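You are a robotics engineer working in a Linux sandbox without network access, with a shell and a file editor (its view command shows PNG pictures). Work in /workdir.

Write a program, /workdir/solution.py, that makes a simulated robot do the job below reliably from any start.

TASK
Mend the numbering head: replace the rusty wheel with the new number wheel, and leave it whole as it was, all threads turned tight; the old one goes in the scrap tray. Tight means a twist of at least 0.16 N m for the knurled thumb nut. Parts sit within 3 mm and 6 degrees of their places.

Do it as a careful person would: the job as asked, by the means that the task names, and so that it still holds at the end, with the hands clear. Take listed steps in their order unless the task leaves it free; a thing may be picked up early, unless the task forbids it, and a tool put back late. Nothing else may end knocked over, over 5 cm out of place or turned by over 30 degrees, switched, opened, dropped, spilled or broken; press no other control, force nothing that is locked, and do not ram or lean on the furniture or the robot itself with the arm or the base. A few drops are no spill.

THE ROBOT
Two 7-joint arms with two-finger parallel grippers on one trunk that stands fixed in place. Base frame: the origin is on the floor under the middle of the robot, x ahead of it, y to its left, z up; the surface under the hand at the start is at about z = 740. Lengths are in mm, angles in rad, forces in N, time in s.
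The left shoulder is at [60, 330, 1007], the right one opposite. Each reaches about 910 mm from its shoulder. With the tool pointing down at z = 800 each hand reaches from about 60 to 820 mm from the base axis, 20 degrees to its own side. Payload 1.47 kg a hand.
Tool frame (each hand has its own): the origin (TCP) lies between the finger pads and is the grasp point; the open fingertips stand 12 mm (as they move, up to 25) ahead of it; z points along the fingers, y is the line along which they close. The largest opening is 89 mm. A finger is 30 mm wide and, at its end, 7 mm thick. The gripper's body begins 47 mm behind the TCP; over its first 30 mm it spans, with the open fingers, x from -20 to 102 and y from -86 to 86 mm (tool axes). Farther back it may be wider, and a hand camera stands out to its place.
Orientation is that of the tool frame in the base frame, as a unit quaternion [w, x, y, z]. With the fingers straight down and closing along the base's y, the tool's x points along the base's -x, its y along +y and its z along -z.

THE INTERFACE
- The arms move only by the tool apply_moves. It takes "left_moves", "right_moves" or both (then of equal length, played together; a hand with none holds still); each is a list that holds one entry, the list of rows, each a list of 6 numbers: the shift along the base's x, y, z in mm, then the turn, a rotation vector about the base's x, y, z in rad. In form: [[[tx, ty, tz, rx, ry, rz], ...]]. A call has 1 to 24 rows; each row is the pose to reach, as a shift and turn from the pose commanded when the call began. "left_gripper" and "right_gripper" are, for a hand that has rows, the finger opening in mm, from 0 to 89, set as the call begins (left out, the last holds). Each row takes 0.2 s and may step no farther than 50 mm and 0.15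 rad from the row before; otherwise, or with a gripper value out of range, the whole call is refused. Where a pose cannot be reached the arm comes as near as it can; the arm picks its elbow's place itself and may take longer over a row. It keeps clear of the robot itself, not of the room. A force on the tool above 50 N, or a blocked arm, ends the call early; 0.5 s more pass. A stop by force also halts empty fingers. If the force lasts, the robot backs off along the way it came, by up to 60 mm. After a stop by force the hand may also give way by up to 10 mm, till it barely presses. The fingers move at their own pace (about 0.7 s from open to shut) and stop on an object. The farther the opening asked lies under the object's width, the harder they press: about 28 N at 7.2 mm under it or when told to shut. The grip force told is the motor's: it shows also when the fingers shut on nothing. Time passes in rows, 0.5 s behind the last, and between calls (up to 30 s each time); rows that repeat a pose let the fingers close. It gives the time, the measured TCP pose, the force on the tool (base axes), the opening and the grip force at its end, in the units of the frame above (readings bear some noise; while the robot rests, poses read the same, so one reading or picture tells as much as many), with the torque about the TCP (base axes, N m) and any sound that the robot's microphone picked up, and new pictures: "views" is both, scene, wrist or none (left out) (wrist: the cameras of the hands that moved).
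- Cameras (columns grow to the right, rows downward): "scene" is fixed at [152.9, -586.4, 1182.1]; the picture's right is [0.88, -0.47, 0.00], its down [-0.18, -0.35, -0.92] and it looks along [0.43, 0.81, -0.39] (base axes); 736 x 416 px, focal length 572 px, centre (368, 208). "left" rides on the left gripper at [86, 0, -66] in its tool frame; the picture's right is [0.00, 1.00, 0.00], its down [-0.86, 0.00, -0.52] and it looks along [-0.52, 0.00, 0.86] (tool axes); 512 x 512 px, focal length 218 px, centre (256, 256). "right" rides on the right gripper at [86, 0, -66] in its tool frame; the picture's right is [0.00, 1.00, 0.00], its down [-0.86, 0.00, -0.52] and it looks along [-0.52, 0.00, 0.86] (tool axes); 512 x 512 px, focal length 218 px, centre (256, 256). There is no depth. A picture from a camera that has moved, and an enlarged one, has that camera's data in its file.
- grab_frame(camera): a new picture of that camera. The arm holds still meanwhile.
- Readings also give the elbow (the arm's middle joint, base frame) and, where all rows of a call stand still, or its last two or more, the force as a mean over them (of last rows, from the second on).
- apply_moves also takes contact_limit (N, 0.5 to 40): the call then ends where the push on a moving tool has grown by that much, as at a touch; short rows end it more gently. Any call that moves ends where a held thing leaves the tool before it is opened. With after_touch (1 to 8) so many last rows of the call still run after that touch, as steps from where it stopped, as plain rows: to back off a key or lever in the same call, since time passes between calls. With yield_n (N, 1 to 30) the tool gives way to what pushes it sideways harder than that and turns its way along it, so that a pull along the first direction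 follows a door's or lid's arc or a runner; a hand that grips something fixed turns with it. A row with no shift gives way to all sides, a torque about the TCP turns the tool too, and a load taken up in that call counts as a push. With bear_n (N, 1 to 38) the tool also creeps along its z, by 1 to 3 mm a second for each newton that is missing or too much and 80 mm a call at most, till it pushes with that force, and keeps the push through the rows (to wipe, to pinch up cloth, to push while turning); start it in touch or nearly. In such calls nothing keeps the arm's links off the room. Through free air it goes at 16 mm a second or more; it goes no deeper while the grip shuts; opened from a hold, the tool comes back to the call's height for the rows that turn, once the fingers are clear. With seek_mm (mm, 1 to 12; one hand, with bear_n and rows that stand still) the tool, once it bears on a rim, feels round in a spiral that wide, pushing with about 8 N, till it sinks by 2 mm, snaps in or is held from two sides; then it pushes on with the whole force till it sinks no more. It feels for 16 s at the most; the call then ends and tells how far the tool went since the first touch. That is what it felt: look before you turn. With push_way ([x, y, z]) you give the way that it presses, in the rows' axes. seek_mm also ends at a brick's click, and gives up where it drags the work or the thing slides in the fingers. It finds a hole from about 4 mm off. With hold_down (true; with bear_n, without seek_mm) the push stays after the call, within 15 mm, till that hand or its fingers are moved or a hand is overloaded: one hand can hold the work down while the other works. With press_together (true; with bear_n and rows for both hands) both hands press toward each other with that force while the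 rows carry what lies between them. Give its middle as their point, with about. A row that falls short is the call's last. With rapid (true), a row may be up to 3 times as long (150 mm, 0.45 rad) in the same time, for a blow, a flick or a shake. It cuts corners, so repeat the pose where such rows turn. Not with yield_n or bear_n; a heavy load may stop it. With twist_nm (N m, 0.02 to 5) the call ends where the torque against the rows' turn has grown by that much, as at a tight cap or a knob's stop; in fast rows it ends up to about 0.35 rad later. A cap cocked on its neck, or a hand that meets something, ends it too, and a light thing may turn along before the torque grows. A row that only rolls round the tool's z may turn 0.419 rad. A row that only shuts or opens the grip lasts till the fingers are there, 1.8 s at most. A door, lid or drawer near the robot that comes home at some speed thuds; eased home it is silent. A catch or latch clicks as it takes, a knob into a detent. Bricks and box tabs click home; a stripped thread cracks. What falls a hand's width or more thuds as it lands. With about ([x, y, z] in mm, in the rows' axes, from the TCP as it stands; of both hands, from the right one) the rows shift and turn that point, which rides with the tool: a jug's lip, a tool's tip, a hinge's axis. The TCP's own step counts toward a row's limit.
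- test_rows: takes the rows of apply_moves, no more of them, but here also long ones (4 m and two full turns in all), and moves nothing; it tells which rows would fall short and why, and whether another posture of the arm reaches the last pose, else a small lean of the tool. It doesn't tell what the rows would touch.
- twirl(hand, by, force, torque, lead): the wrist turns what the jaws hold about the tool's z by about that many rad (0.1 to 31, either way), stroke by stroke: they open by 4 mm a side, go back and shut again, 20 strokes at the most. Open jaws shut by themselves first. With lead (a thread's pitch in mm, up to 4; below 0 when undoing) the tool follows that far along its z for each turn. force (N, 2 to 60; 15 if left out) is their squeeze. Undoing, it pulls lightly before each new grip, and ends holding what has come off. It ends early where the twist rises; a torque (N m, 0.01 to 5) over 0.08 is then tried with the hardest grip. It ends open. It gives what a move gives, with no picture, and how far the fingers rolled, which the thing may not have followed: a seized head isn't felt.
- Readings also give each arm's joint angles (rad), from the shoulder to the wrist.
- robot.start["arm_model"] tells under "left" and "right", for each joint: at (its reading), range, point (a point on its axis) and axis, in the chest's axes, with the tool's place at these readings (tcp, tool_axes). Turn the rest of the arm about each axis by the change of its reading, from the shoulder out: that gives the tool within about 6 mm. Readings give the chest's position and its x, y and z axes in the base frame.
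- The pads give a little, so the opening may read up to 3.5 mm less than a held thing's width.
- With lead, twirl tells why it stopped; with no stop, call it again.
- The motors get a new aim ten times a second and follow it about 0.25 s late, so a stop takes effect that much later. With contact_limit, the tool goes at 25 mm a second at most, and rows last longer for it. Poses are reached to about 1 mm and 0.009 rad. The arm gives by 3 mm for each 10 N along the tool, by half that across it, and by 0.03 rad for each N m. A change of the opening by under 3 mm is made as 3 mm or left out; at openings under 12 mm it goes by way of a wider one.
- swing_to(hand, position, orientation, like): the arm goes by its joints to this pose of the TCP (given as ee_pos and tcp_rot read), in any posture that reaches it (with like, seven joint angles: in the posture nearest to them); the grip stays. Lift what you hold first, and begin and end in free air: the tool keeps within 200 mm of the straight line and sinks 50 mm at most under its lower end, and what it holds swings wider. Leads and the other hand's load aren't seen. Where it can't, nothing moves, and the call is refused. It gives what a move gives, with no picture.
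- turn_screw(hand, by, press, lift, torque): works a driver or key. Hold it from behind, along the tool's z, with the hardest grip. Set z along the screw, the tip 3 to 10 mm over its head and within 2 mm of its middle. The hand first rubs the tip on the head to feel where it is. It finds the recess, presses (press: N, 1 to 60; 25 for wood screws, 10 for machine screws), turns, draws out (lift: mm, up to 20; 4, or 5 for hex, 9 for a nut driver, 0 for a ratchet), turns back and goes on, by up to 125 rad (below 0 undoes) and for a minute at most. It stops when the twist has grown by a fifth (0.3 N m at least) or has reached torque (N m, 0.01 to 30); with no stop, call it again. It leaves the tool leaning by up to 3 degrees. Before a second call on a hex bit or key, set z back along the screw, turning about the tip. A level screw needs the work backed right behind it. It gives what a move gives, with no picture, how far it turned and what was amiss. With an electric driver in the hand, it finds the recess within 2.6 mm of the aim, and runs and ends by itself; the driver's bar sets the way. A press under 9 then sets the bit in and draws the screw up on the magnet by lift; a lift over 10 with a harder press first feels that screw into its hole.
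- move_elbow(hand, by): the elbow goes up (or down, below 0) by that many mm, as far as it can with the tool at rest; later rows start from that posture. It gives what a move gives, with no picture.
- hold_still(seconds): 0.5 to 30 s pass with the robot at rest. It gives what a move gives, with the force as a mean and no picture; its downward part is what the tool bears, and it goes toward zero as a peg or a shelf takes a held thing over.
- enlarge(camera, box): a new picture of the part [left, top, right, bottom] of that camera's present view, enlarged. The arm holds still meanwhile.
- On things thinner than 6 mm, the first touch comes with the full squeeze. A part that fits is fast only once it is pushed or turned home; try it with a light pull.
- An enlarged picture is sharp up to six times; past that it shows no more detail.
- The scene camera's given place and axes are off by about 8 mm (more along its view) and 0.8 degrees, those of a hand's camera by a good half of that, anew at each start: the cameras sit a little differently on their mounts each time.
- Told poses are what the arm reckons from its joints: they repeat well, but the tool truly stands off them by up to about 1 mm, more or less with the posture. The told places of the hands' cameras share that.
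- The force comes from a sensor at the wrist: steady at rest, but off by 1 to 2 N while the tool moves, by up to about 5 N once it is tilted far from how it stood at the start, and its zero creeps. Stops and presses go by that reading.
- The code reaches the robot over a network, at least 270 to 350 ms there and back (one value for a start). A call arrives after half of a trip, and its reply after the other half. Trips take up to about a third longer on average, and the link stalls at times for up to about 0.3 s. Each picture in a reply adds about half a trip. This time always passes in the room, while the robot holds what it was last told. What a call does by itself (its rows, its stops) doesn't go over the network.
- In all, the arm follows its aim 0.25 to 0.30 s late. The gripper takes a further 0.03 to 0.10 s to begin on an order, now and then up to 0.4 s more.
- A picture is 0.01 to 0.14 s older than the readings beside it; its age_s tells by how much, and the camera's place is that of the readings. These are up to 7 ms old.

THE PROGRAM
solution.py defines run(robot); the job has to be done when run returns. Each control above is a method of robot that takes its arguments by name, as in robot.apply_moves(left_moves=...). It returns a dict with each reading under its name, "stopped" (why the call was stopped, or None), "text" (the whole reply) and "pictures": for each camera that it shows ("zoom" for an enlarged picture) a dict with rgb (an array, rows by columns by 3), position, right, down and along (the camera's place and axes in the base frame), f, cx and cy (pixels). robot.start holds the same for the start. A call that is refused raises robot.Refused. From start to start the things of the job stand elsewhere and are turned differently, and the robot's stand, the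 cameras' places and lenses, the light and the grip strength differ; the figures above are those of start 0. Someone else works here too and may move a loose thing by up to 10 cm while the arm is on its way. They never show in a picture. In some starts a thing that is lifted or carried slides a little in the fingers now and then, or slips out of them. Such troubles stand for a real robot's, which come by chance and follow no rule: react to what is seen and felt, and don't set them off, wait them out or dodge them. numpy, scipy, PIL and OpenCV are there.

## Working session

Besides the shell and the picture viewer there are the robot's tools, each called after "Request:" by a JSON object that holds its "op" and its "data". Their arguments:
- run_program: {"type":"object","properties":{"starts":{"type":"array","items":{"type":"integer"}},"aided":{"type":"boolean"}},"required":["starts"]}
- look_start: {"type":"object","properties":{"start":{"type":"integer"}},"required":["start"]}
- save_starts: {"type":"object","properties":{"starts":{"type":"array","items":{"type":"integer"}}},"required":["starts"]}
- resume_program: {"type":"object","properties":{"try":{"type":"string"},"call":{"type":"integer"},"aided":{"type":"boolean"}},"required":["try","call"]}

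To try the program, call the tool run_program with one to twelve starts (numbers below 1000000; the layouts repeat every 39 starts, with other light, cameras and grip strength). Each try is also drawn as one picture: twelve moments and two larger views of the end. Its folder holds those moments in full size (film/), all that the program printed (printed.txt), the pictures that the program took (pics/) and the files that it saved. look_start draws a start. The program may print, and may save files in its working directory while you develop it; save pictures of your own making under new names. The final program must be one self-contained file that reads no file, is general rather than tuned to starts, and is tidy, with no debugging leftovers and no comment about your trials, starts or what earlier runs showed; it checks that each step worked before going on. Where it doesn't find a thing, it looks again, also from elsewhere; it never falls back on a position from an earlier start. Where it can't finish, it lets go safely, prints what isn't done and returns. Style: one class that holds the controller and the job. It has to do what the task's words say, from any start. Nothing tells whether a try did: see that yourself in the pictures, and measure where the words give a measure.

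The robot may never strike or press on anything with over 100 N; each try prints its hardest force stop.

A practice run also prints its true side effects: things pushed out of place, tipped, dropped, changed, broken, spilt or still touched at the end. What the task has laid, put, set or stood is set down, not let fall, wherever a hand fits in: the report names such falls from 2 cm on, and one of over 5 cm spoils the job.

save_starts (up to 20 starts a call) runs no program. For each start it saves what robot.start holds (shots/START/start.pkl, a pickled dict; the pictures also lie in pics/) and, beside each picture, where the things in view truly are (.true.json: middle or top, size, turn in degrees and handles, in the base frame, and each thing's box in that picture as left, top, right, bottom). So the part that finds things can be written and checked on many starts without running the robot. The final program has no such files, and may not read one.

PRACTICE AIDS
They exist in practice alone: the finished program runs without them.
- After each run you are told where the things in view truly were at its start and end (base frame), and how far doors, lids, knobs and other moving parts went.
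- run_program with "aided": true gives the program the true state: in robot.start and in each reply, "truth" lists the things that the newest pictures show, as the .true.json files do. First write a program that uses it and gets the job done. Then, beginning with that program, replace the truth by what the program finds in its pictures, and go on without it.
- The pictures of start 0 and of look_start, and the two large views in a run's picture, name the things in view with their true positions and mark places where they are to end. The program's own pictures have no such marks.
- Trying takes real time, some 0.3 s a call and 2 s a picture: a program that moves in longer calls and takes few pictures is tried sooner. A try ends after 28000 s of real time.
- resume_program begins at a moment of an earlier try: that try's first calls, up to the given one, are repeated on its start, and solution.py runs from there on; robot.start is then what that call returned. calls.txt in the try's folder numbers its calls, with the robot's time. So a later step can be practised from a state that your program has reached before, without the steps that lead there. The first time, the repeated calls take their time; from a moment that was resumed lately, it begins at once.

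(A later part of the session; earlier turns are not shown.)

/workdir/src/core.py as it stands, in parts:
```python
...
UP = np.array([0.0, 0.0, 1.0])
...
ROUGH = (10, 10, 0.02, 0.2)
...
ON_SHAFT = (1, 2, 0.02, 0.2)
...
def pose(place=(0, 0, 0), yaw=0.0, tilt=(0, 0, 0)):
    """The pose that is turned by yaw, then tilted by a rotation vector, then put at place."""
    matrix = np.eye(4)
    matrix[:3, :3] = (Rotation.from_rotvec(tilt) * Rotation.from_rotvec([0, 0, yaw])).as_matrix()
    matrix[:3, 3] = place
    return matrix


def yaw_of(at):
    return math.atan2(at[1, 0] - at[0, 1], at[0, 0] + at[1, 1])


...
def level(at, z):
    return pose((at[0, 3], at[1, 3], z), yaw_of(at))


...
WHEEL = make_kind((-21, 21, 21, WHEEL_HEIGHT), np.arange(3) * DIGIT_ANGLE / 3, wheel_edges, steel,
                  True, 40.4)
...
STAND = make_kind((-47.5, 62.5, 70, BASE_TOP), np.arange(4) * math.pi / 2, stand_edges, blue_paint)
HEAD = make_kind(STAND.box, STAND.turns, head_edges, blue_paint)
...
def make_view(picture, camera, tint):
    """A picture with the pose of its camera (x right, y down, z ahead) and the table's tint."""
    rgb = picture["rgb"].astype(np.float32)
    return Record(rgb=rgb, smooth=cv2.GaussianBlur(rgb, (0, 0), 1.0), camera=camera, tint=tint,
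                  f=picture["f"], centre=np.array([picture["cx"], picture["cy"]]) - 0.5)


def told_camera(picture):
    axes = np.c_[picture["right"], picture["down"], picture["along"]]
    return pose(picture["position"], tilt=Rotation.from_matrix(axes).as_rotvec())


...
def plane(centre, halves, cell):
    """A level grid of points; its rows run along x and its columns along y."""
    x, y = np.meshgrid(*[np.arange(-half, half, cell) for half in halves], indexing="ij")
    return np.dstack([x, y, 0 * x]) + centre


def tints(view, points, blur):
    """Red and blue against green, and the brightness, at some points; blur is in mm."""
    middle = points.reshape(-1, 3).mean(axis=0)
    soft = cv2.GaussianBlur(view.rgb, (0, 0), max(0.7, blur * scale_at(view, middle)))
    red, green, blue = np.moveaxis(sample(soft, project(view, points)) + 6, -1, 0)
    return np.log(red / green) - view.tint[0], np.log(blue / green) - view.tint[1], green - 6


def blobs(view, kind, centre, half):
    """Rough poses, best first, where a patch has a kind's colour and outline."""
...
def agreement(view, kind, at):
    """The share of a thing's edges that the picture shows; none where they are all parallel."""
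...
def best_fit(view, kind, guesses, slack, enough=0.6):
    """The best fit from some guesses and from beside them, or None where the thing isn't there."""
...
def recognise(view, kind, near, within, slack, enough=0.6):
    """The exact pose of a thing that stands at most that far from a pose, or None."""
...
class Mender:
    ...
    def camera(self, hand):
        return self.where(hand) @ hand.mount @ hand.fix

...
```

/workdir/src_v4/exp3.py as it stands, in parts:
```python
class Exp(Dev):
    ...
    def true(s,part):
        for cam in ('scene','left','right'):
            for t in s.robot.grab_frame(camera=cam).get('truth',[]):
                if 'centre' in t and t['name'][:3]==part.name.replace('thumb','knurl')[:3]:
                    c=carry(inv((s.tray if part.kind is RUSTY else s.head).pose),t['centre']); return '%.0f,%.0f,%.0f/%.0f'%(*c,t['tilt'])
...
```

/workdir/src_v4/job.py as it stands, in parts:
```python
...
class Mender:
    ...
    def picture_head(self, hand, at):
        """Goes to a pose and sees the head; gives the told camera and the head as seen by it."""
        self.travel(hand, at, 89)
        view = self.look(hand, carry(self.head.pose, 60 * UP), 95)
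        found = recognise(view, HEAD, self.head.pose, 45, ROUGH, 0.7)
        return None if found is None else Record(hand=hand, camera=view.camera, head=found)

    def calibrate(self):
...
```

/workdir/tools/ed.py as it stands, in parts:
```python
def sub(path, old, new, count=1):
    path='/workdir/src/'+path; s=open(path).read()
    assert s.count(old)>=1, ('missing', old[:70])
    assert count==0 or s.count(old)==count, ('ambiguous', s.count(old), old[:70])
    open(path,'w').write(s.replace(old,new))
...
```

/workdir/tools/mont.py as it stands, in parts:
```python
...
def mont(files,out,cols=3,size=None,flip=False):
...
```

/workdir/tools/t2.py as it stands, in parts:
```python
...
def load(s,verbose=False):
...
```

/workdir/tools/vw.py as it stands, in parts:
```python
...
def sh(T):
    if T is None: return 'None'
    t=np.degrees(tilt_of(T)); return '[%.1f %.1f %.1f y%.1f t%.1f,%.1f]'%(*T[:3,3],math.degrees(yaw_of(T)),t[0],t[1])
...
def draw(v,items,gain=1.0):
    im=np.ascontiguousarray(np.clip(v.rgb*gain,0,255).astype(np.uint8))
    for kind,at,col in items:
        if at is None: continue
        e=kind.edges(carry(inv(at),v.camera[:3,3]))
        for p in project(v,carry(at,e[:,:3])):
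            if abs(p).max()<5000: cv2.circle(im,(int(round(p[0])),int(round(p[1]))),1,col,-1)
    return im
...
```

Request:
{"op": "run_program", "data": {"starts": [195012,195013,195014,195015,195016,195017,195018,195019,195020,195021,195022,195023]}}

```text
start 195012: the program ran to its end; ended at 70 s after 38 calls; force stops 0; side effects: none; picture: runs/033_start195012/film.png
truly, at the start (base frame, mm): numbering head stand middle [548.0, -62.0, 796.0], turned -163.0 degrees; number wheel middle [546.0, -54.0, 778.0], turned -163.0 degrees; number wheel middle [546.0, -54.0, 790.0], turned -163.0 degrees; number wheel middle [546.0, -54.0, 802.0], turned -163.0 degrees; new number wheel middle [633.0, -316.0, 746.0], turned 26.0 degrees; number wheel middle [546.0, -54.0, 826.0], turned -163.0 degrees; end plate middle [551.0, -68.0, 836.0], turned -163.0 degrees; knurled thumb nut middle [546.0, -54.0, 849.0], turned -163.0 degrees; rusty wheel middle [546.0, -54.0, 814.0], turned -163.0 degrees; scrap top [705.0, 140.0, 744.0], turned -100.0 degrees; scrap tray middle [705.0, 140.0, 751.0], turned -100.0 degrees
truly, at the end (base frame, mm): numbering head stand middle [548.0, -62.0, 796.0], turned -163.0 degrees; number wheel middle [546.0, -54.0, 778.0], turned -163.0 degrees; number wheel middle [546.0, -54.0, 790.0], turned -163.0 degrees; number wheel middle [546.0, -54.0, 802.0], turned -163.0 degrees; new number wheel middle [633.0, -316.0, 746.0], turned 26.0 degrees; number wheel middle [546.0, -54.0, 826.0], turned -163.0 degrees; end plate middle [551.0, -68.0, 836.0], turned -163.0 degrees; knurled thumb nut middle [546.0, -54.0, 849.0], turned -163.0 degrees; rusty wheel middle [546.0, -54.0, 814.0], turned -163.0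 degrees; scrap top [705.0, 140.0, 744.0], turned -100.0 degrees
Stopped: no rusty wheel is to be seen in the head. Not done: take the head apart; put the rusty wheel in the scrap tray; fit the new wheel; put the head together and tighten the nut.

start 195013: the program ran to its end; ended at 580 s after 281 calls; force stops 0; side effects: none; picture: runs/033_start195013/film.png
truly, at the start (base frame, mm): numbering head stand middle [571.0, -3.0, 796.0], turned -97.0 degrees; number wheel middle [563.0, -3.0, 778.0], turned -97.0 degrees; number wheel middle [563.0, -3.0, 790.0], turned -97.0 degrees; number wheel middle [563.0, -3.0, 802.0], turned -97.0 degrees; new number wheel middle [624.0, -242.0, 746.0], turned 18.0 degrees; number wheel middle [563.0, -3.0, 826.0], turned -97.0 degrees; end plate middle [578.0, -4.0, 836.0], turned -97.0 degrees; knurled thumb nut middle [563.0, -3.0, 849.0], turned -97.0 degrees; rusty wheel middle [563.0, -3.0, 814.0], turned -97.0 degrees; scrap top [743.0, 203.0, 744.0], turned -93.0 degrees
truly, at the end (base frame, mm): numbering head stand middle [571.0, -4.0, 796.0], turned -97.0 degrees; number wheel middle [563.0, -3.0, 778.0], turned -97.0 degrees; number wheel middle [563.0, -3.0, 790.0], turned -97.0 degrees; number wheel middle [563.0, -3.0, 802.0], turned -97.0 degrees; new number wheel middle [563.0, -2.0, 814.0], turned -97.0 degrees; number wheel middle [563.0, -3.0, 826.0], turned -97.0 degrees; end plate middle [578.0, -4.0, 836.0], turned -97.0 degrees; knurled thumb nut middle [563.0, -3.0, 849.0], turned -70.0 degrees; rusty wheel middle [746.0, 204.0, 750.0], turned -78.0 degrees; scrap top [743.0, 203.0, 744.0], turned -93.0 degrees
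The head is mended and its nut is tight; the rusty wheel is in the scrap tray.

start 195014: the program ran to its end; ended at 533 s after 264 calls; force stops 0; side effects: none; picture: runs/033_start195014/film.png
truly, at the start (base frame, mm): numbering head stand middle [646.0, -58.0, 796.0], turned -107.0 degrees; number wheel middle [638.0, -55.0, 778.0], turned -107.0 degrees; number wheel middle [638.0, -55.0, 790.0], turned -107.0 degrees; number wheel middle [638.0, -55.0, 802.0], turned -107.0 degrees; new number wheel middle [653.0, -305.0, 746.0], turned 91.0 degrees; number wheel middle [638.0, -55.0, 826.0], turned -107.0 degrees; end plate middle [652.0, -60.0, 836.0], turned -107.0 degrees; knurled thumb nut middle [638.0, -55.0, 849.0], turned -107.0 degrees; rusty wheel middle [638.0, -55.0, 814.0], turned -107.0 degrees; scrap top [569.0, 160.0, 744.0], turned -90.0 degrees; scrap tray middle [569.0, 160.0, 751.0], turned -90.0 degrees
truly, at the end (base frame, mm): numbering head stand middle [645.0, -58.0, 796.0], turned -107.0 degrees; number wheel middle [638.0, -55.0, 778.0], turned -107.0 degrees; number wheel middle [638.0, -55.0, 790.0], turned -107.0 degrees; number wheel middle [638.0, -55.0, 802.0], turned -107.0 degrees; new number wheel middle [638.0, -55.0, 814.0], turned -107.0 degrees; number wheel middle [638.0, -55.0, 826.0], turned -107.0 degrees; end plate middle [653.0, -59.0, 836.0], turned -107.0 degrees; knurled thumb nut middle [638.0, -55.0, 849.0], turned -29.0 degrees; rusty wheel middle [571.0, 161.0, 750.0], turned -108.0 degrees; scrap top [569.0, 160.0, 744.0], turned -90.0 degrees
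The head is mended and its nut is tight; the rusty wheel is in the scrap tray.

start 195015: the program ran to its end; ended at 600 s after 302 calls; force stops 0; side effects: none; picture: runs/033_start195015/film.png
truly, at the start (base frame, mm): numbering head stand middle [665.0, -94.0, 796.0], turned -85.0 degrees; number wheel middle [657.0, -94.0, 778.0], turned -85.0 degrees; number wheel middle [657.0, -94.0, 790.0], turned -85.0 degrees; number wheel middle [657.0, -94.0, 802.0], turned -85.0 degrees; new number wheel middle [550.0, -283.0, 746.0], turned 100.0 degrees; number wheel middle [657.0, -94.0, 826.0], turned -85.0 degrees; end plate middle [672.0, -93.0, 836.0], turned -85.0 degrees; knurled thumb nut middle [657.0, -94.0, 849.0], turned -85.0 degrees; rusty wheel middle [657.0, -94.0, 814.0], turned -85.0 degrees; scrap top [697.0, 211.0, 744.0], turned -100.0 degrees; scrap tray middle [697.0, 211.0, 751.0], turned -100.0 degrees
truly, at the end (base frame, mm): numbering head stand middle [665.0, -94.0, 796.0], turned -85.0 degrees; number wheel middle [657.0, -94.0, 778.0], turned -85.0 degrees; number wheel middle [657.0, -94.0, 790.0], turned -85.0 degrees; number wheel middle [657.0, -94.0, 802.0], turned -85.0 degrees; new number wheel middle [657.0, -94.0, 814.0], turned -85.0 degrees; number wheel middle [657.0, -94.0, 826.0], turned -85.0 degrees; end plate middle [672.0, -93.0, 836.0], turned -84.0 degrees; knurled thumb nut middle [657.0, -94.0, 849.0], turned 0.0 degrees; rusty wheel middle [699.0, 211.0, 750.0], turned -124.0 degrees; scrap top [697.0, 211.0, 744.0], turned -100.0 degrees
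The head is mended and its nut is tight; the rusty wheel is in the scrap tray.

start 195016: the program ran to its end; ended at 708 s after 347 calls; force stops 0; side effects: none; picture: runs/033_start195016/film.png
truly, at the start (base frame, mm): numbering head stand middle [701.0, 193.0, 796.0], turned -48.0 degrees; number wheel middle [695.0, 188.0, 778.0], turned -48.0 degrees; number wheel middle [695.0, 188.0, 790.0], turned -48.0 degrees; number wheel middle [695.0, 188.0, 802.0], turned -48.0 degrees; new number wheel middle [755.0, -30.0, 746.0], turned -154.0 degrees; number wheel middle [695.0, 188.0, 826.0], turned -48.0 degrees; end plate middle [706.0, 198.0, 836.0], turned -48.0 degrees; knurled thumb nut middle [695.0, 188.0, 849.0], turned -48.0 degrees; rusty wheel middle [695.0, 188.0, 814.0], turned -48.0 degrees; scrap top [653.0, 373.0, 744.0], turned -81.0 degrees
truly, at the end (base frame, mm): numbering head stand middle [700.0, 193.0, 796.0], turned -48.0 degrees; number wheel middle [694.0, 187.0, 778.0], turned -48.0 degrees; number wheel middle [694.0, 187.0, 790.0], turned -48.0 degrees; number wheel middle [694.0, 187.0, 802.0], turned -48.0 degrees; new number wheel middle [695.0, 187.0, 814.0], turned -48.0 degrees; number wheel middle [695.0, 187.0, 826.0], turned -48.0 degrees; end plate middle [706.0, 197.0, 836.0], turned -48.0 degrees; knurled thumb nut middle [694.0, 187.0, 849.0], turned -23.0 degrees; rusty wheel middle [654.0, 375.0, 750.0], turned -68.0 degrees; scrap top [653.0, 373.0, 744.0], turned -81.0 degrees; scrap tray middle [653.0, 373.0, 751.0], turned -81.0 degrees
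The head is mended and its nut is tight; the rusty wheel is in the scrap tray.

start 195017: the program ran to its end; ended at 566 s after 286 calls; force stops 0; side effects: none; picture: runs/033_start195017/film.png
truly, at the start (base frame, mm): numbering head stand middle [686.0, -20.0, 796.0], turned -111.0 degrees; number wheel middle [678.0, -17.0, 778.0], turned -111.0 degrees; number wheel middle [678.0, -17.0, 790.0], turned -111.0 degrees; number wheel middle [678.0, -17.0, 802.0], turned -111.0 degrees; new number wheel middle [536.0, -148.0, 746.0], turned -35.0 degrees; number wheel middle [678.0, -17.0, 826.0], turned -111.0 degrees; end plate middle [692.0, -22.0, 836.0], turned -111.0 degrees; knurled thumb nut middle [678.0, -17.0, 849.0], turned -111.0 degrees; rusty wheel middle [678.0, -17.0, 814.0], turned -111.0 degrees; scrap top [640.0, 203.0, 744.0], turned -91.0 degrees
truly, at the end (base frame, mm): numbering head stand middle [686.0, -20.0, 796.0], turned -111.0 degrees; number wheel middle [678.0, -17.0, 778.0], turned -111.0 degrees; number wheel middle [678.0, -17.0, 790.0], turned -111.0 degrees; number wheel middle [678.0, -17.0, 802.0], turned -111.0 degrees; new number wheel middle [678.0, -17.0, 814.0], turned -111.0 degrees; number wheel middle [678.0, -17.0, 826.0], turned -111.0 degrees; end plate middle [692.0, -23.0, 836.0], turned -111.0 degrees; knurled thumb nut middle [678.0, -17.0, 849.0], turned -3.0 degrees; rusty wheel middle [640.0, 204.0, 750.0], turned -150.0 degrees; scrap top [640.0, 203.0, 744.0], turned -91.0 degrees
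The head is mended and its nut is tight; the rusty wheel is in the scrap tray.

start 195018: the program ran to its end; ended at 525 s after 267 calls; force stops 0; side effects: none; picture: runs/033_start195018/film.png
truly, at the start (base frame, mm): numbering head stand middle [456.0, 34.0, 796.0], turned -53.0 degrees; number wheel middle [449.0, 29.0, 778.0], turned -53.0 degrees; number wheel middle [449.0, 29.0, 790.0], turned -53.0 degrees; number wheel middle [449.0, 29.0, 802.0], turned -53.0 degrees; new number wheel middle [522.0, -197.0, 746.0], turned 9.0 degrees; number wheel middle [449.0, 29.0, 826.0], turned -53.0 degrees; end plate middle [461.0, 38.0, 836.0], turned -53.0 degrees; knurled thumb nut middle [449.0, 29.0, 849.0], turned -53.0 degrees; rusty wheel middle [449.0, 29.0, 814.0], turned -53.0 degrees; scrap top [630.0, 137.0, 744.0], turned -97.0 degrees; scrap tray middle [630.0, 137.0, 751.0], turned -97.0 degrees; numbering head leaflet middle [787.0, -293.0, 873.0], turned -111.0 degrees
truly, at the end (base frame, mm): numbering head stand middle [456.0, 34.0, 796.0], turned -53.0 degrees; number wheel middle [449.0, 29.0, 778.0], turned -53.0 degrees; number wheel middle [449.0, 29.0, 790.0], turned -53.0 degrees; number wheel middle [449.0, 29.0, 802.0], turned -53.0 degrees; new number wheel middle [450.0, 29.0, 814.0], turned -53.0 degrees; number wheel middle [449.0, 29.0, 826.0], turned -53.0 degrees; end plate middle [461.0, 38.0, 836.0], turned -53.0 degrees; knurled thumb nut middle [449.0, 29.0, 849.0], turned 141.0 degrees; rusty wheel middle [635.0, 138.0, 750.0], turned -88.0 degrees; scrap top [630.0, 137.0, 744.0], turned -97.0 degrees
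The head is mended and its nut is tight; the rusty wheel is in the scrap tray.

start 195019: the program ran to its end; ended at 657 s after 320 calls; force stops 0; side effects: none; picture: runs/033_start195019/film.png
truly, at the start (base frame, mm): numbering head stand middle [611.0, -26.0, 796.0], turned -66.0 degrees; number wheel middle [604.0, -29.0, 778.0], turned -66.0 degrees; number wheel middle [604.0, -29.0, 790.0], turned -66.0 degrees; number wheel middle [604.0, -29.0, 802.0], turned -66.0 degrees; new number wheel middle [633.0, -236.0, 746.0], turned 123.0 degrees; number wheel middle [604.0, -29.0, 826.0], turned -66.0 degrees; end plate middle [618.0, -23.0, 836.0], turned -66.0 degrees; knurled thumb nut middle [604.0, -29.0, 849.0], turned -66.0 degrees; rusty wheel middle [604.0, -29.0, 814.0], turned -66.0 degrees; scrap top [589.0, 184.0, 744.0], turned -88.0 degrees; scrap tray middle [589.0, 184.0, 751.0], turned -88.0 degrees
truly, at the end (base frame, mm): numbering head stand middle [611.0, -26.0, 796.0], turned -66.0 degrees; number wheel middle [604.0, -29.0, 778.0], turned -66.0 degrees; number wheel middle [604.0, -29.0, 790.0], turned -66.0 degrees; number wheel middle [604.0, -29.0, 802.0], turned -66.0 degrees; new number wheel middle [605.0, -29.0, 814.0], turned -67.0 degrees; number wheel middle [605.0, -30.0, 826.0], turned -66.0 degrees; end plate middle [618.0, -24.0, 836.0], turned -67.0 degrees; knurled thumb nut middle [604.0, -29.0, 849.0], turned -55.0 degrees; rusty wheel middle [591.0, 185.0, 750.0], turned -72.0 degrees; scrap top [589.0, 184.0, 744.0], turned -88.0 degrees
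The head is mended and its nut is tight; the rusty wheel is in the scrap tray.

start 195020: the program ran to its end; ended at 605 s after 315 calls; force stops 0; side effects: none; picture: runs/033_start195020/film.png
truly, at the start (base frame, mm): numbering head stand middle [682.0, 277.0, 796.0], turned -49.0 degrees; number wheel middle [676.0, 271.0, 778.0], turned -49.0 degrees; number wheel middle [676.0, 271.0, 790.0], turned -49.0 degrees; number wheel middle [676.0, 271.0, 802.0], turned -49.0 degrees; new number wheel middle [760.0, 119.0, 746.0], turned 107.0 degrees; number wheel middle [676.0, 271.0, 826.0], turned -49.0 degrees; end plate middle [688.0, 281.0, 836.0], turned -49.0 degrees; knurled thumb nut middle [676.0, 271.0, 849.0], turned -49.0 degrees; rusty wheel middle [676.0, 271.0, 814.0], turned -49.0 degrees; scrap top [591.0, 522.0, 744.0], turned -79.0 degrees; scrap tray middle [591.0, 522.0, 751.0], turned -79.0 degrees
truly, at the end (base frame, mm): numbering head stand middle [682.0, 277.0, 796.0], turned -49.0 degrees; number wheel middle [676.0, 272.0, 778.0], turned -45.0 degrees; number wheel middle [676.0, 272.0, 790.0], turned -44.0 degrees; number wheel middle [676.0, 272.0, 802.0], turned -44.0 degrees; new number wheel middle [676.0, 272.0, 814.0], turned -44.0 degrees; number wheel middle [676.0, 271.0, 826.0], turned -49.0 degrees; end plate middle [688.0, 281.0, 836.0], turned -48.0 degrees; knurled thumb nut middle [676.0, 271.0, 849.0], turned -74.0 degrees; rusty wheel middle [594.0, 524.0, 750.0], turned -68.0 degrees; scrap top [591.0, 522.0, 744.0], turned -79.0 degrees; scrap tray middle [591.0, 522.0, 751.0], turned -79.0 degrees
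The head is mended and its nut is tight; the rusty wheel is in the scrap tray.

start 195021: the program ran to its end; ended at 555 s after 275 calls; force stops 0; side effects: none; picture: runs/033_start195021/film.png
truly, at the start (base frame, mm): numbering head stand middle [478.0, 35.0, 796.0], turned -95.0 degrees; number wheel middle [470.0, 36.0, 778.0], turned -95.0 degrees; number wheel middle [470.0, 36.0, 790.0], turned -95.0 degrees; number wheel middle [470.0, 36.0, 802.0], turned -95.0 degrees; new number wheel middle [626.0, -172.0, 746.0], turned 132.0 degrees; number wheel middle [470.0, 36.0, 826.0], turned -95.0 degrees; end plate middle [485.0, 34.0, 836.0], turned -95.0 degrees; knurled thumb nut middle [470.0, 36.0, 849.0], turned -95.0 degrees; rusty wheel middle [470.0, 36.0, 814.0], turned -95.0 degrees; scrap top [604.0, 321.0, 744.0], turned -77.0 degrees; scrap tray middle [604.0, 321.0, 751.0], turned -77.0 degrees
truly, at the end (base frame, mm): numbering head stand middle [478.0, 35.0, 796.0], turned -95.0 degrees; number wheel middle [470.0, 36.0, 778.0], turned -95.0 degrees; number wheel middle [470.0, 36.0, 790.0], turned -95.0 degrees; number wheel middle [470.0, 36.0, 802.0], turned -95.0 degrees; new number wheel middle [470.0, 35.0, 814.0], turned -95.0 degrees; number wheel middle [470.0, 35.0, 826.0], turned -95.0 degrees; end plate middle [485.0, 34.0, 836.0], turned -95.0 degrees; knurled thumb nut middle [470.0, 36.0, 849.0], turned -73.0 degrees; rusty wheel middle [607.0, 322.0, 750.0], turned -93.0 degrees; scrap top [604.0, 321.0, 744.0], turned -77.0 degrees; scrap tray middle [604.0, 321.0, 751.0], turned -77.0 degrees
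The head is mended and its nut is tight; the rusty wheel is in the scrap tray.

start 195022: the program ran to its end; ended at 553 s after 283 calls; force stops 0; side effects: none; picture: runs/033_start195022/film.png
truly, at the start (base frame, mm): numbering head stand middle [660.0, -70.0, 796.0], turned -118.0 degrees; number wheel middle [653.0, -67.0, 778.0], turned -118.0 degrees; number wheel middle [653.0, -67.0, 790.0], turned -118.0 degrees; number wheel middle [653.0, -67.0, 802.0], turned -118.0 degrees; new number wheel middle [527.0, -139.0, 746.0], turned 13.0 degrees; number wheel middle [653.0, -67.0, 826.0], turned -118.0 degrees; end plate middle [666.0, -74.0, 836.0], turned -118.0 degrees; knurled thumb nut middle [653.0, -67.0, 849.0], turned -118.0 degrees; rusty wheel middle [653.0, -67.0, 814.0], turned -118.0 degrees; scrap top [676.0, 127.0, 744.0], turned -100.0 degrees
truly, at the end (base frame, mm): numbering head stand middle [660.0, -70.0, 796.0], turned -118.0 degrees; number wheel middle [653.0, -67.0, 778.0], turned -118.0 degrees; number wheel middle [653.0, -67.0, 790.0], turned -118.0 degrees; number wheel middle [653.0, -67.0, 802.0], turned -118.0 degrees; new number wheel middle [653.0, -66.0, 814.0], turned -119.0 degrees; number wheel middle [653.0, -66.0, 826.0], turned -119.0 degrees; end plate middle [666.0, -74.0, 836.0], turned -118.0 degrees; knurled thumb nut middle [653.0, -67.0, 849.0], turned -11.0 degrees; rusty wheel middle [678.0, 129.0, 750.0], turned -160.0 degrees; scrap top [676.0, 127.0, 744.0], turned -100.0 degrees
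The head is mended and its nut is tight; the rusty wheel is in the scrap tray.

start 195023: the program ran to its end; ended at 537 s after 274 calls; force stops 0; side effects: none; picture: runs/033_start195023/film.png
truly, at the start (base frame, mm): numbering head stand middle [652.0, -11.0, 796.0], turned -109.0 degrees; number wheel middle [645.0, -8.0, 778.0], turned -109.0 degrees; number wheel middle [645.0, -8.0, 790.0], turned -109.0 degrees; number wheel middle [645.0, -8.0, 802.0], turned -109.0 degrees; new number wheel middle [592.0, -269.0, 746.0], turned -146.0 degrees; number wheel middle [645.0, -8.0, 826.0], turned -109.0 degrees; end plate middle [659.0, -13.0, 836.0], turned -109.0 degrees; knurled thumb nut middle [645.0, -8.0, 849.0], turned -109.0 degrees; rusty wheel middle [645.0, -8.0, 814.0], turned -109.0 degrees; scrap top [718.0, 175.0, 744.0], turned -97.0 degrees; scrap tray middle [718.0, 175.0, 751.0], turned -97.0 degrees
truly, at the end (base frame, mm): numbering head stand middle [652.0, -11.0, 796.0], turned -109.0 degrees; number wheel middle [645.0, -8.0, 778.0], turned -109.0 degrees; number wheel middle [645.0, -8.0, 790.0], turned -109.0 degrees; number wheel middle [645.0, -8.0, 802.0], turned -109.0 degrees; new number wheel middle [645.0, -8.0, 814.0], turned -109.0 degrees; number wheel middle [645.0, -8.0, 826.0], turned -109.0 degrees; end plate middle [659.0, -13.0, 836.0], turned -109.0 degrees; knurled thumb nut middle [645.0, -8.0, 849.0], turned 1.0 degrees; rusty wheel middle [721.0, 175.0, 750.0], turned -119.0 degrees; scrap top [718.0, 175.0, 744.0], turned -97.0 degrees
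The head is mended and its nut is tight; the rusty wheel is in the scrap tray.
```

```bash
cd /workdir; mkdir -p data/k; cp -r runs/033_start195012 runs/033_start195020 data/k/; ls runs/033_start195012/pics | grep png | tr '\n' ' '; cat tools/sheet.py; python3 tools/sheet.py a1 033_start195012 0 40 300
```

```text
000_left.png 000_right.png 000_scene.png 003_left.png 004_right.png 005_left.png 007_zoom.png 008_left.png 009_zoom.png 010_left.png 011_zoom.png 012_zoom.png 014_zoom.png 015_zoom.png 017_zoom.png 018_right.png 020_zoom.png 024_zoom.png 028_zoom.png 030_zoom.png 033_zoom.png 041_zoom.png 044_zoom.png 046_zoom.png """sheet.py out run from to [size]: contact sheet of a try's enlarged pictures between two times"""
import sys,glob,cv2,numpy as np
out,run,a,b=sys.argv[1:5]; S=int(sys.argv[5]) if len(sys.argv)>5 else 120
T={int(l.split()[0]):float(l.split()[1]) for l in open(f'/workdir/runs/{run}/calls.txt')}
ims=[]
for f in sorted(glob.glob(f'/workdir/runs/{run}/pics/*.png')):
    n=int(f.split('/')[-1].split('_')[0])
    if float(a)<=T.get(n,0)<=float(b):
        im=cv2.resize(cv2.imread(f),(S,S),interpolation=cv2.INTER_AREA); cv2.putText(im,f'{n} {T.get(n,0):.0f}s',(2,12),0,0.42,(0,255,255),1); ims.append(im)
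C=1320//S
ims+=[np.zeros((S,S,3),np.uint8)]*(-len(ims)%C)
cv2.imwrite(f'/workdir/view/{out}.png',np.vstack([np.hstack(ims[i:i+C]) for i in range(0,len(ims),C)]))
```

View /workdir/view/a1.png

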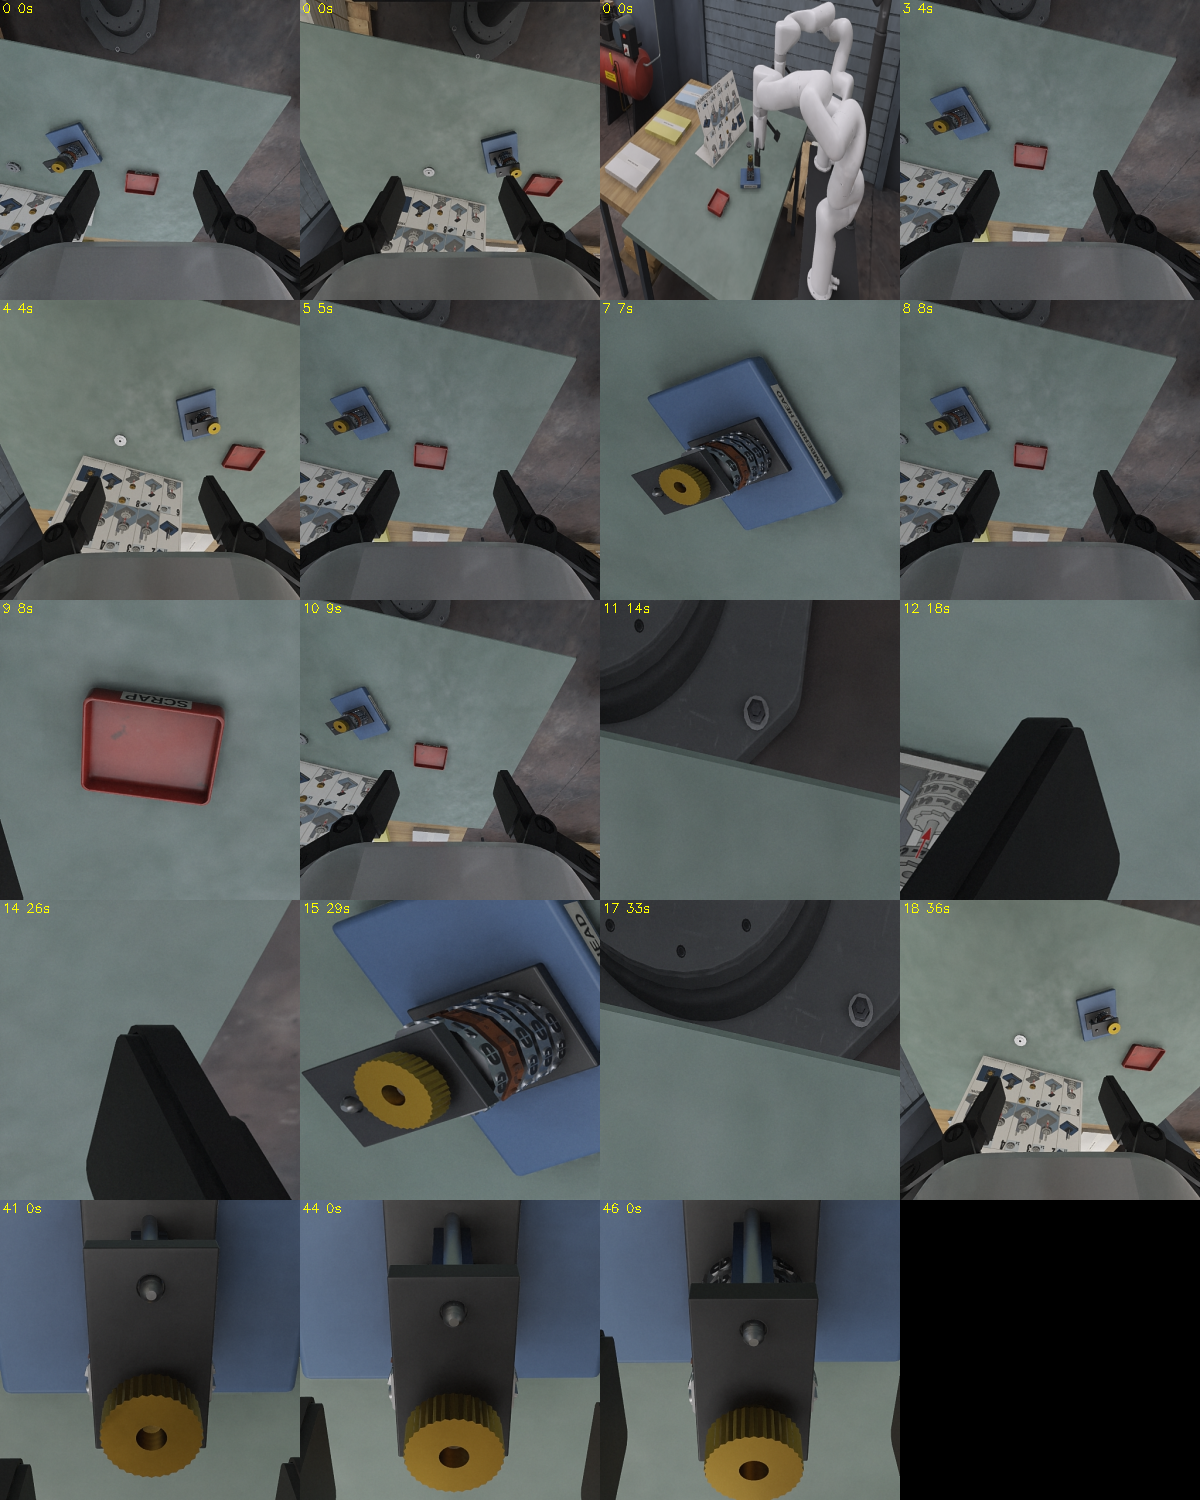

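```bash
cd /workdir && cat runs/033_start195012/pics/028_zoom.json | head -c 600; echo; cat > tools/pics.py <<'E'
"""views from a try's pics folder"""
import json,glob
from vw import *
def pic(f):
    j=json.load(open(f.replace('.png','.json'))); j['rgb']=cv2.imread(f)[...,::-1]; return j
def pview(f,tint=(0,0)):
    j=pic(f); return make_view(j,told_camera(j),tint)
def ptint(f,side):
    r,b,_=tints(pview(f),plane([520,side*100,740],(130,250),8),2); return np.median(r),np.median(b)
E
cat > /tmp/t9.py <<'E'
import sys; sys.path.insert(0,'/workdir/tools')
from pics import *
D='/workdir/data/k/033_start195012/pics/'
tl,tr=ptint(D+'003_left.png',1),ptint(D+'004_right.png',-1); true=pose((546,-54,740),math.radians(-73)); ims=[]
for n,t in ((7,tl),(24,tl),(28,tr),(30,tr),(33,tr)):
    v=pview(D+'%03d_zoom.png'%n,t)
    a=best_fit(v,HEAD,[true],ROUGH,0.1); b=best_fit(v,HEAD,[true@pose((15,0,0),math.pi)],ROUGH,0.1)
    print(n,sh(a),round(agreement(v,HEAD,a),2),sh(b),round(agreement(v,HEAD,b),2)); ims.append(draw(v,[(HEAD,a,(0,255,0)),(HEAD,b,(255,0,0))]))
mont(ims,'/workdir/view/a1.png',3,440)
E
python3 /tmp/t9.py
```

```text
{"position": [520.9, 26.0, 970.6], "right": [0.9563, 0.2924, -0.0022], "down": [0.2508, -0.8163, 0.5203], "along": [0.1504, -0.4981, -0.854], "f": 511.6, "cx": 258.3, "cy": 300.6, "age_s": 0.039}
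7 [545.7 -55.7 732.4 y-72.9 t0.3,-0.1] 0.84 [550.2 -70.8 731.8 y107.1 t0.7,0.5] 0.48
24 [544.6 -55.5 733.7 y-72.6 t0.1,-0.3] 0.96 [552.5 -77.0 730.4 y106.6 t-1.1,-1.7] 0.46
28 [549.1 -57.5 735.2 y-72.8 t-0.0,0.2] 0.91 [548.8 -56.4 735.3 y107.2 t0.5,0.4] 0.82
30 [544.2 -58.3 735.2 y-72.9 t0.2,0.1] 0.89 [544.5 -59.6 735.2 y107.4 t-0.4,-0.1] 0.72
33 [541.3 -54.0 735.3 y-72.9 t0.3,-0.2] 0.87 [541.5 -59.4 735.4 y107.8 t-1.1,2.4] 0.35
```

```bash
cd /workdir && cat >> /tmp/t9.py <<'E'
a0=core.agreement
def ag(v,k,at):
    r=a0(v,k,at)
    if r>.6: print('   ',sh(at),round(r,2))
    return r
core.agreement=ag
w=pview(D+'005_left.png',tl); g=blobs(w,HEAD,np.array([520,210,740.]),1.5*(w.camera[2,3]-740))[0]; print(sh(g))
near=level(recognise(pview(D+'007_zoom.png',tl),HEAD,g,35,ROUGH),740); print('survey',sh(near))
print(sh(recognise(pview(D+'028_zoom.png',tr),HEAD,near,45,ROUGH,.7)))
E
python3 /tmp/t9.py | tail -n +6
```

```text
[548.2 -68.5 740.0 y105.0 t0.0,0.0]
    [545.7 -55.7 732.4 y-72.9 t0.3,-0.1] 0.84
    [545.7 -55.7 732.4 y-72.9 t0.3,-0.1] 0.84
    [545.7 -55.7 732.5 y-72.9 t0.3,-0.1] 0.84
    [545.7 -55.7 732.5 y-72.8 t0.3,-0.1] 0.84
    [545.7 -55.7 732.4 y-72.9 t0.3,-0.1] 0.84
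    [545.7 -55.7 732.4 y-72.9 t0.3,-0.1] 0.84
survey [545.7 -55.7 740.0 y-72.9 t0.0,0.0]
    [549.1 -57.5 735.2 y-72.8 t-0.0,0.2] 0.91
    [549.1 -57.5 735.2 y-72.8 t-0.0,0.2] 0.91
    [549.5 -58.5 734.9 y107.2 t-0.4,0.1] 0.91
    [549.1 -57.5 735.2 y-72.8 t-0.0,0.2] 0.91
    [549.1 -57.5 735.2 y-72.8 t-0.0,0.2] 0.91
    [549.0 -57.3 735.6 y-162.6 t-0.1,0.2] 0.63
    [550.1 -60.2 734.7 y-162.8 t-1.2,-0.2] 0.67
    [549.1 -57.5 735.2 y-72.8 t-0.0,0.2] 0.91
[549.5 -58.5 734.9 y107.2 t-0.4,0.1]
```

View /workdir/view/a1.png

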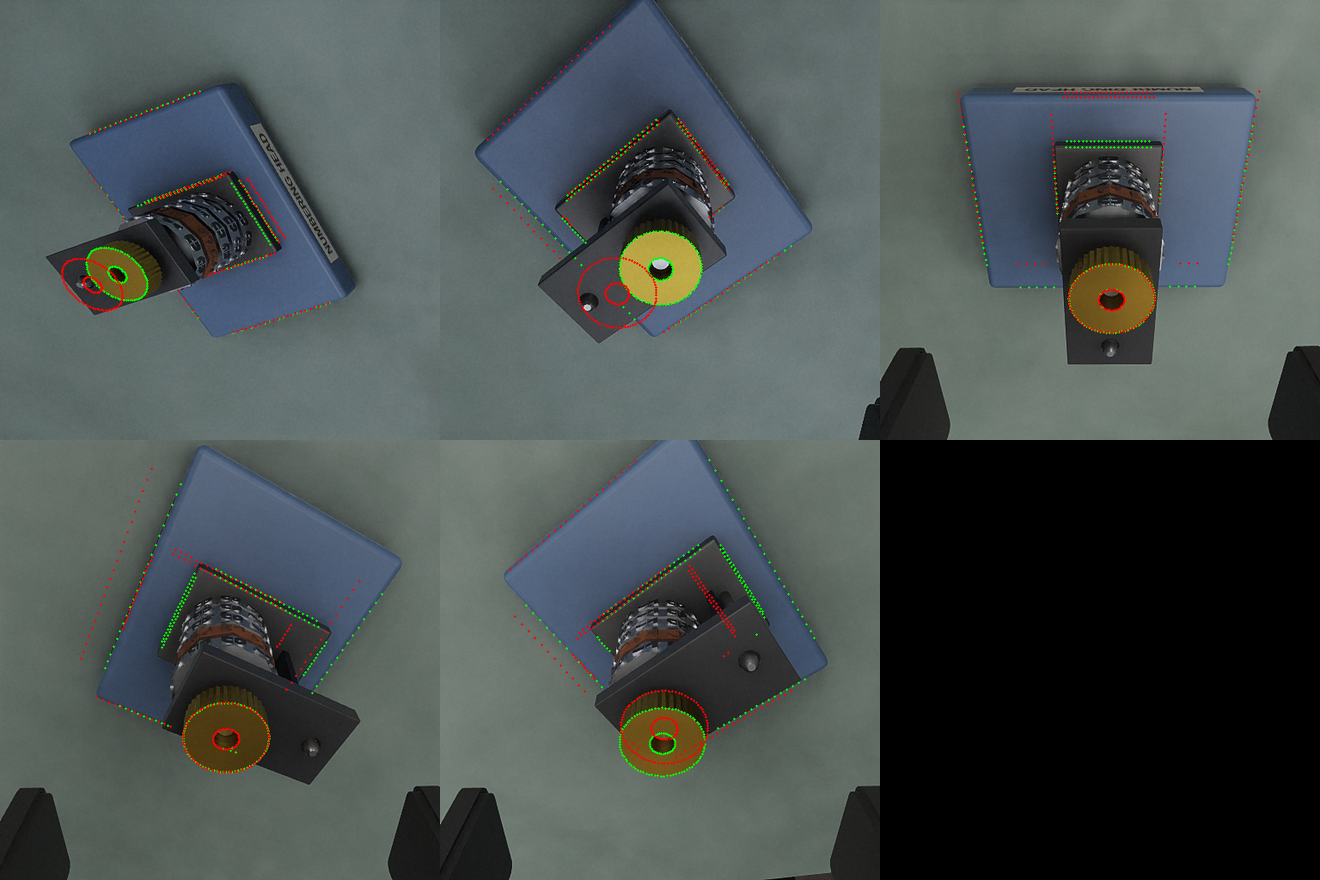

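```bash
cd /workdir && python3 - <<'E'
import sys; sys.path.insert(0,'/workdir/tools')
from ed import *
sub('job.py','''        """Goes to a pose and sees the head; gives the told camera and the head as seen by it."""
''','''        """From a pose: the told camera and the head as seen by it, if it faces the known way."""
''')
sub('job.py','''        return None if found is None else Record(hand=hand, camera=view.camera, head=found)
''','''        if found is None or abs(yaw_of(inv(self.head.pose) @ found)) > 0.5:
            return None
        return Record(hand=hand, camera=view.camera, head=found)
''')
E
python3 tools/sheet.py a1 033_start195020 150 620 165
```

```text
(no output)
```

View /workdir/view/a1.png

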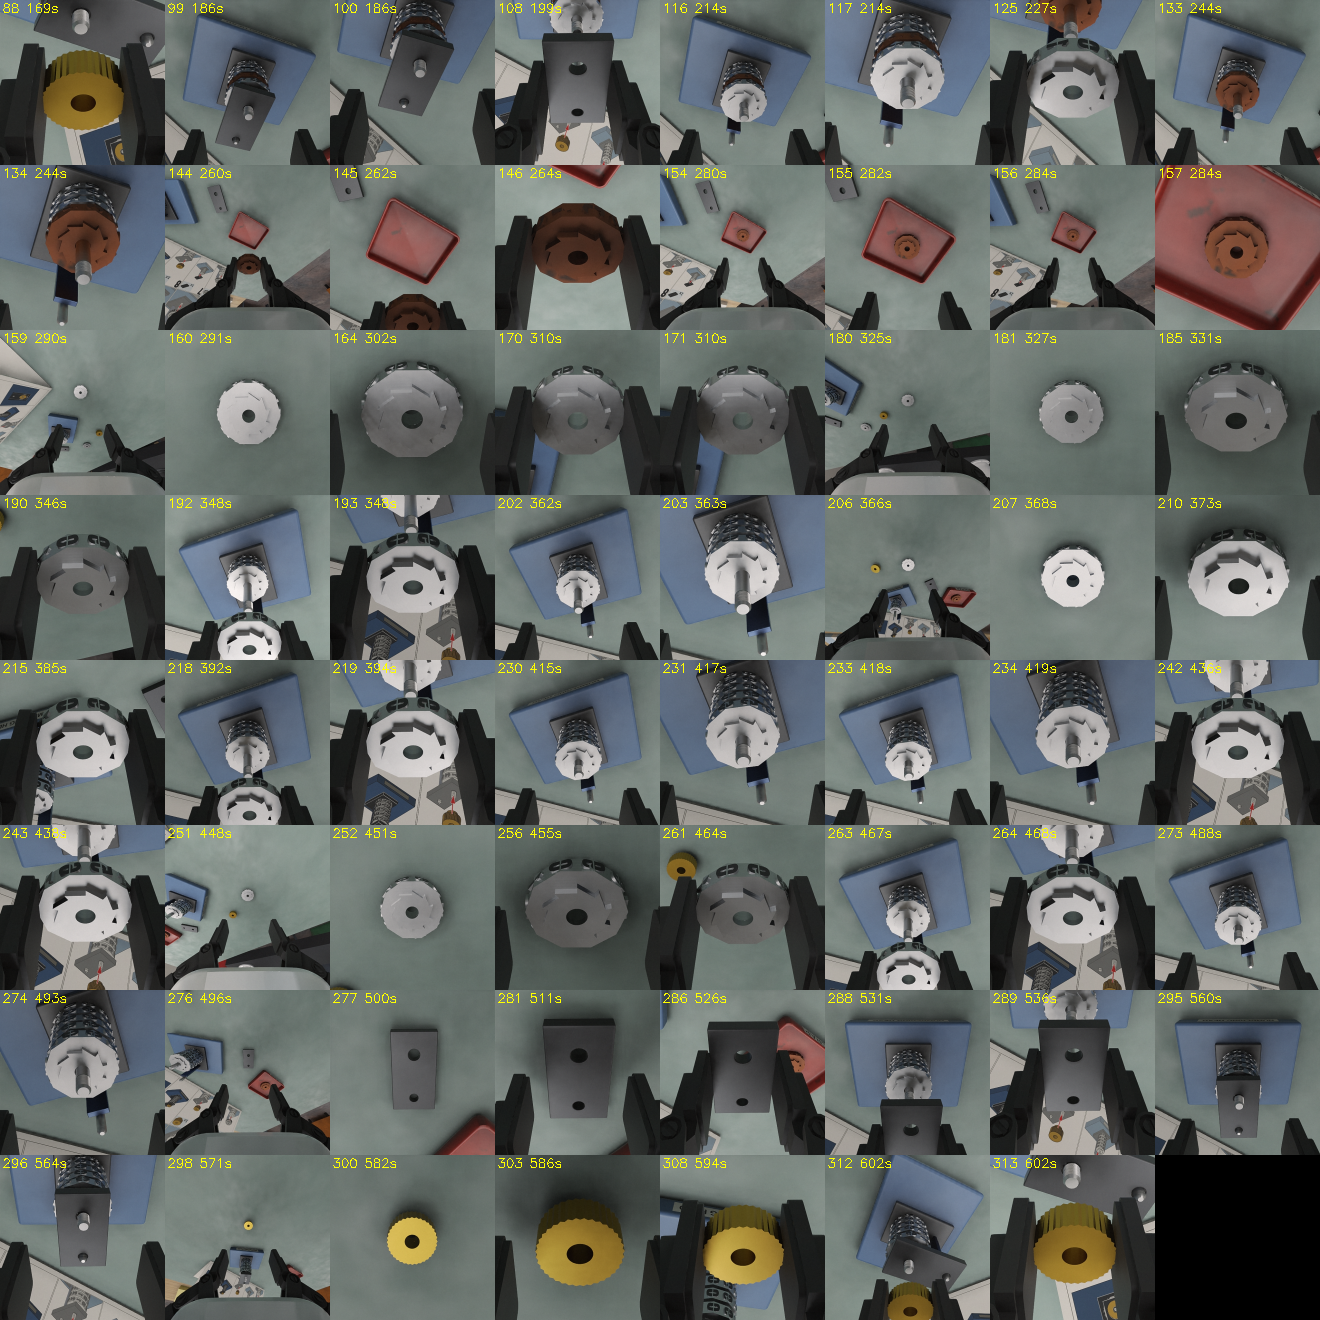

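```bash
cd /workdir && cat > /tmp/t10.py <<'E'
import sys; sys.path.insert(0,'/workdir/tools')
from pics import *
D='/workdir/data/k/033_start195020/pics/'
for n,seat in ((116,80),(133,68),(192,56),(202,68),(218,68),(230,80),(233,80),(263,68),(273,80)):
    v=pview(D+'%03d_zoom.png'%n); h=best_fit(v,STAND,[pose((676,271,740),math.radians(41))],ROUGH,0.1)
    w=best_fit(v,WHEEL,[h@pose(seat*UP)],ON_SHAFT,.1); print(n,seat,sh(inv(h)@w),round(agreement(v,WHEEL,w),2))
E
python3 /tmp/t10.py; sed -n 178,206p runs/033_start195020/calls.txt | cut -c1-230
```

```text
116 80 [0.2 -0.4 80.2 y-0.0 t0.1,0.1] 0.88
133 68 [0.2 -0.4 68.0 y0.0 t-0.0,0.1] 0.8
192 56 [-0.2 -0.1 56.7 y-0.2 t0.3,0.2] 0.76
202 68 [0.3 -0.2 68.5 y-0.6 t0.2,0.1] 0.81
218 68 [0.3 -0.2 68.5 y-0.5 t0.3,0.3] 0.79
230 80 [0.4 -0.2 80.4 y8.7 t0.2,0.2] 0.85
233 80 [0.4 -0.2 80.4 y8.6 t0.2,0.2] 0.85
263 68 [0.2 0.1 68.5 y4.7 t0.2,0.3] 0.76
273 80 [0.2 -0.4 80.4 y-0.2 t0.2,0.2] 0.89
178 322.7 s apply_moves
179 324.7 s apply_moves
180 325.0 s enlarge
181 327.0 s apply_moves
182 327.3 s enlarge
183 327.8 s enlarge
184 329.4 s apply_moves
185 331.4 s apply_moves
186 336.2 s apply_moves
187 337.9 s apply_moves
188 342.7 s apply_moves
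189 344.4 s apply_moves
190 345.6 s apply_moves
191 347.1 s apply_moves
192 348.1 s apply_moves
193 348.4 s enlarge
194 348.9 s enlarge
195 351.2 s apply_moves
196 351.5 s enlarge
197 352.0 s enlarge
198 354.8 s apply_moves
199 355.9 s apply_moves
200 358.1 s apply_moves
201 359.4 s apply_moves
202 361.6 s apply_moves
203 362.8 s apply_moves
204 363.1 s enlarge
205 363.8 s enlarge
206 366.2 s apply_moves
```

```bash
cd /workdir && sed -n 218,250p runs/033_start195020/calls.txt | awk '{printf "%s %s %s; ", $1,$2,substr($4,1,3)}'; ls runs/033_start195020/ runs/033_start195020/film; cat > /tmp/t11.py <<'E'
import sys; sys.path.insert(0,'/workdir/tools')
from pics import *
D='/workdir/data/k/033_start195020/pics/'
ims=[]
for n in (193,215,219,231,242,264):
    v=pview(D+'%03d_zoom.png'%n); im=draw(v,[]); cv2.putText(im,str(n),(5,25),0,.8,(255,255,0),2); ims.append(im)
mont(ims,'/workdir/view/a1.png',3,400)
E
python3 /tmp/t11.py
```

```text
218 392.4 app; 219 394.1 app; 220 395.8 app; 221 397.9 app; 222 398.2 enl; 223 402.9 app; 224 403.2 enl; 225 403.6 enl; 226 405.3 app; 227 407.2 app; 228 412.0 app; 229 414.1 app; 230 415.3 app; 231 416.8 app; 232 417.8 app; 233 418.1 enl; 234 418.6 enl; 235 422.8 app; 236 423.1 gra; 237 424.0 enl; 238 427.2 app; 239 432.8 app; 240 433.1 enl; 241 434.6 app; 242 436.2 app; 243 437.6 app; 244 439.6 app; 245 439.9 enl; 246 441.9 app; 247 442.2 enl; 248 442.7 enl; 249 444.8 app; 250 446.8 app; runs/033_start195020/:
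calls.txt
film
film.png
pics
printed.txt
solution.py

runs/033_start195020/film:
00_0s.png
01_32s.png
02_57s.png
03_90s.png
04_114s.png
05_149s.png
06_189s.png
07_234s.png
08_292s.png
09_407s.png
10_507s.png
11_605s.png
```

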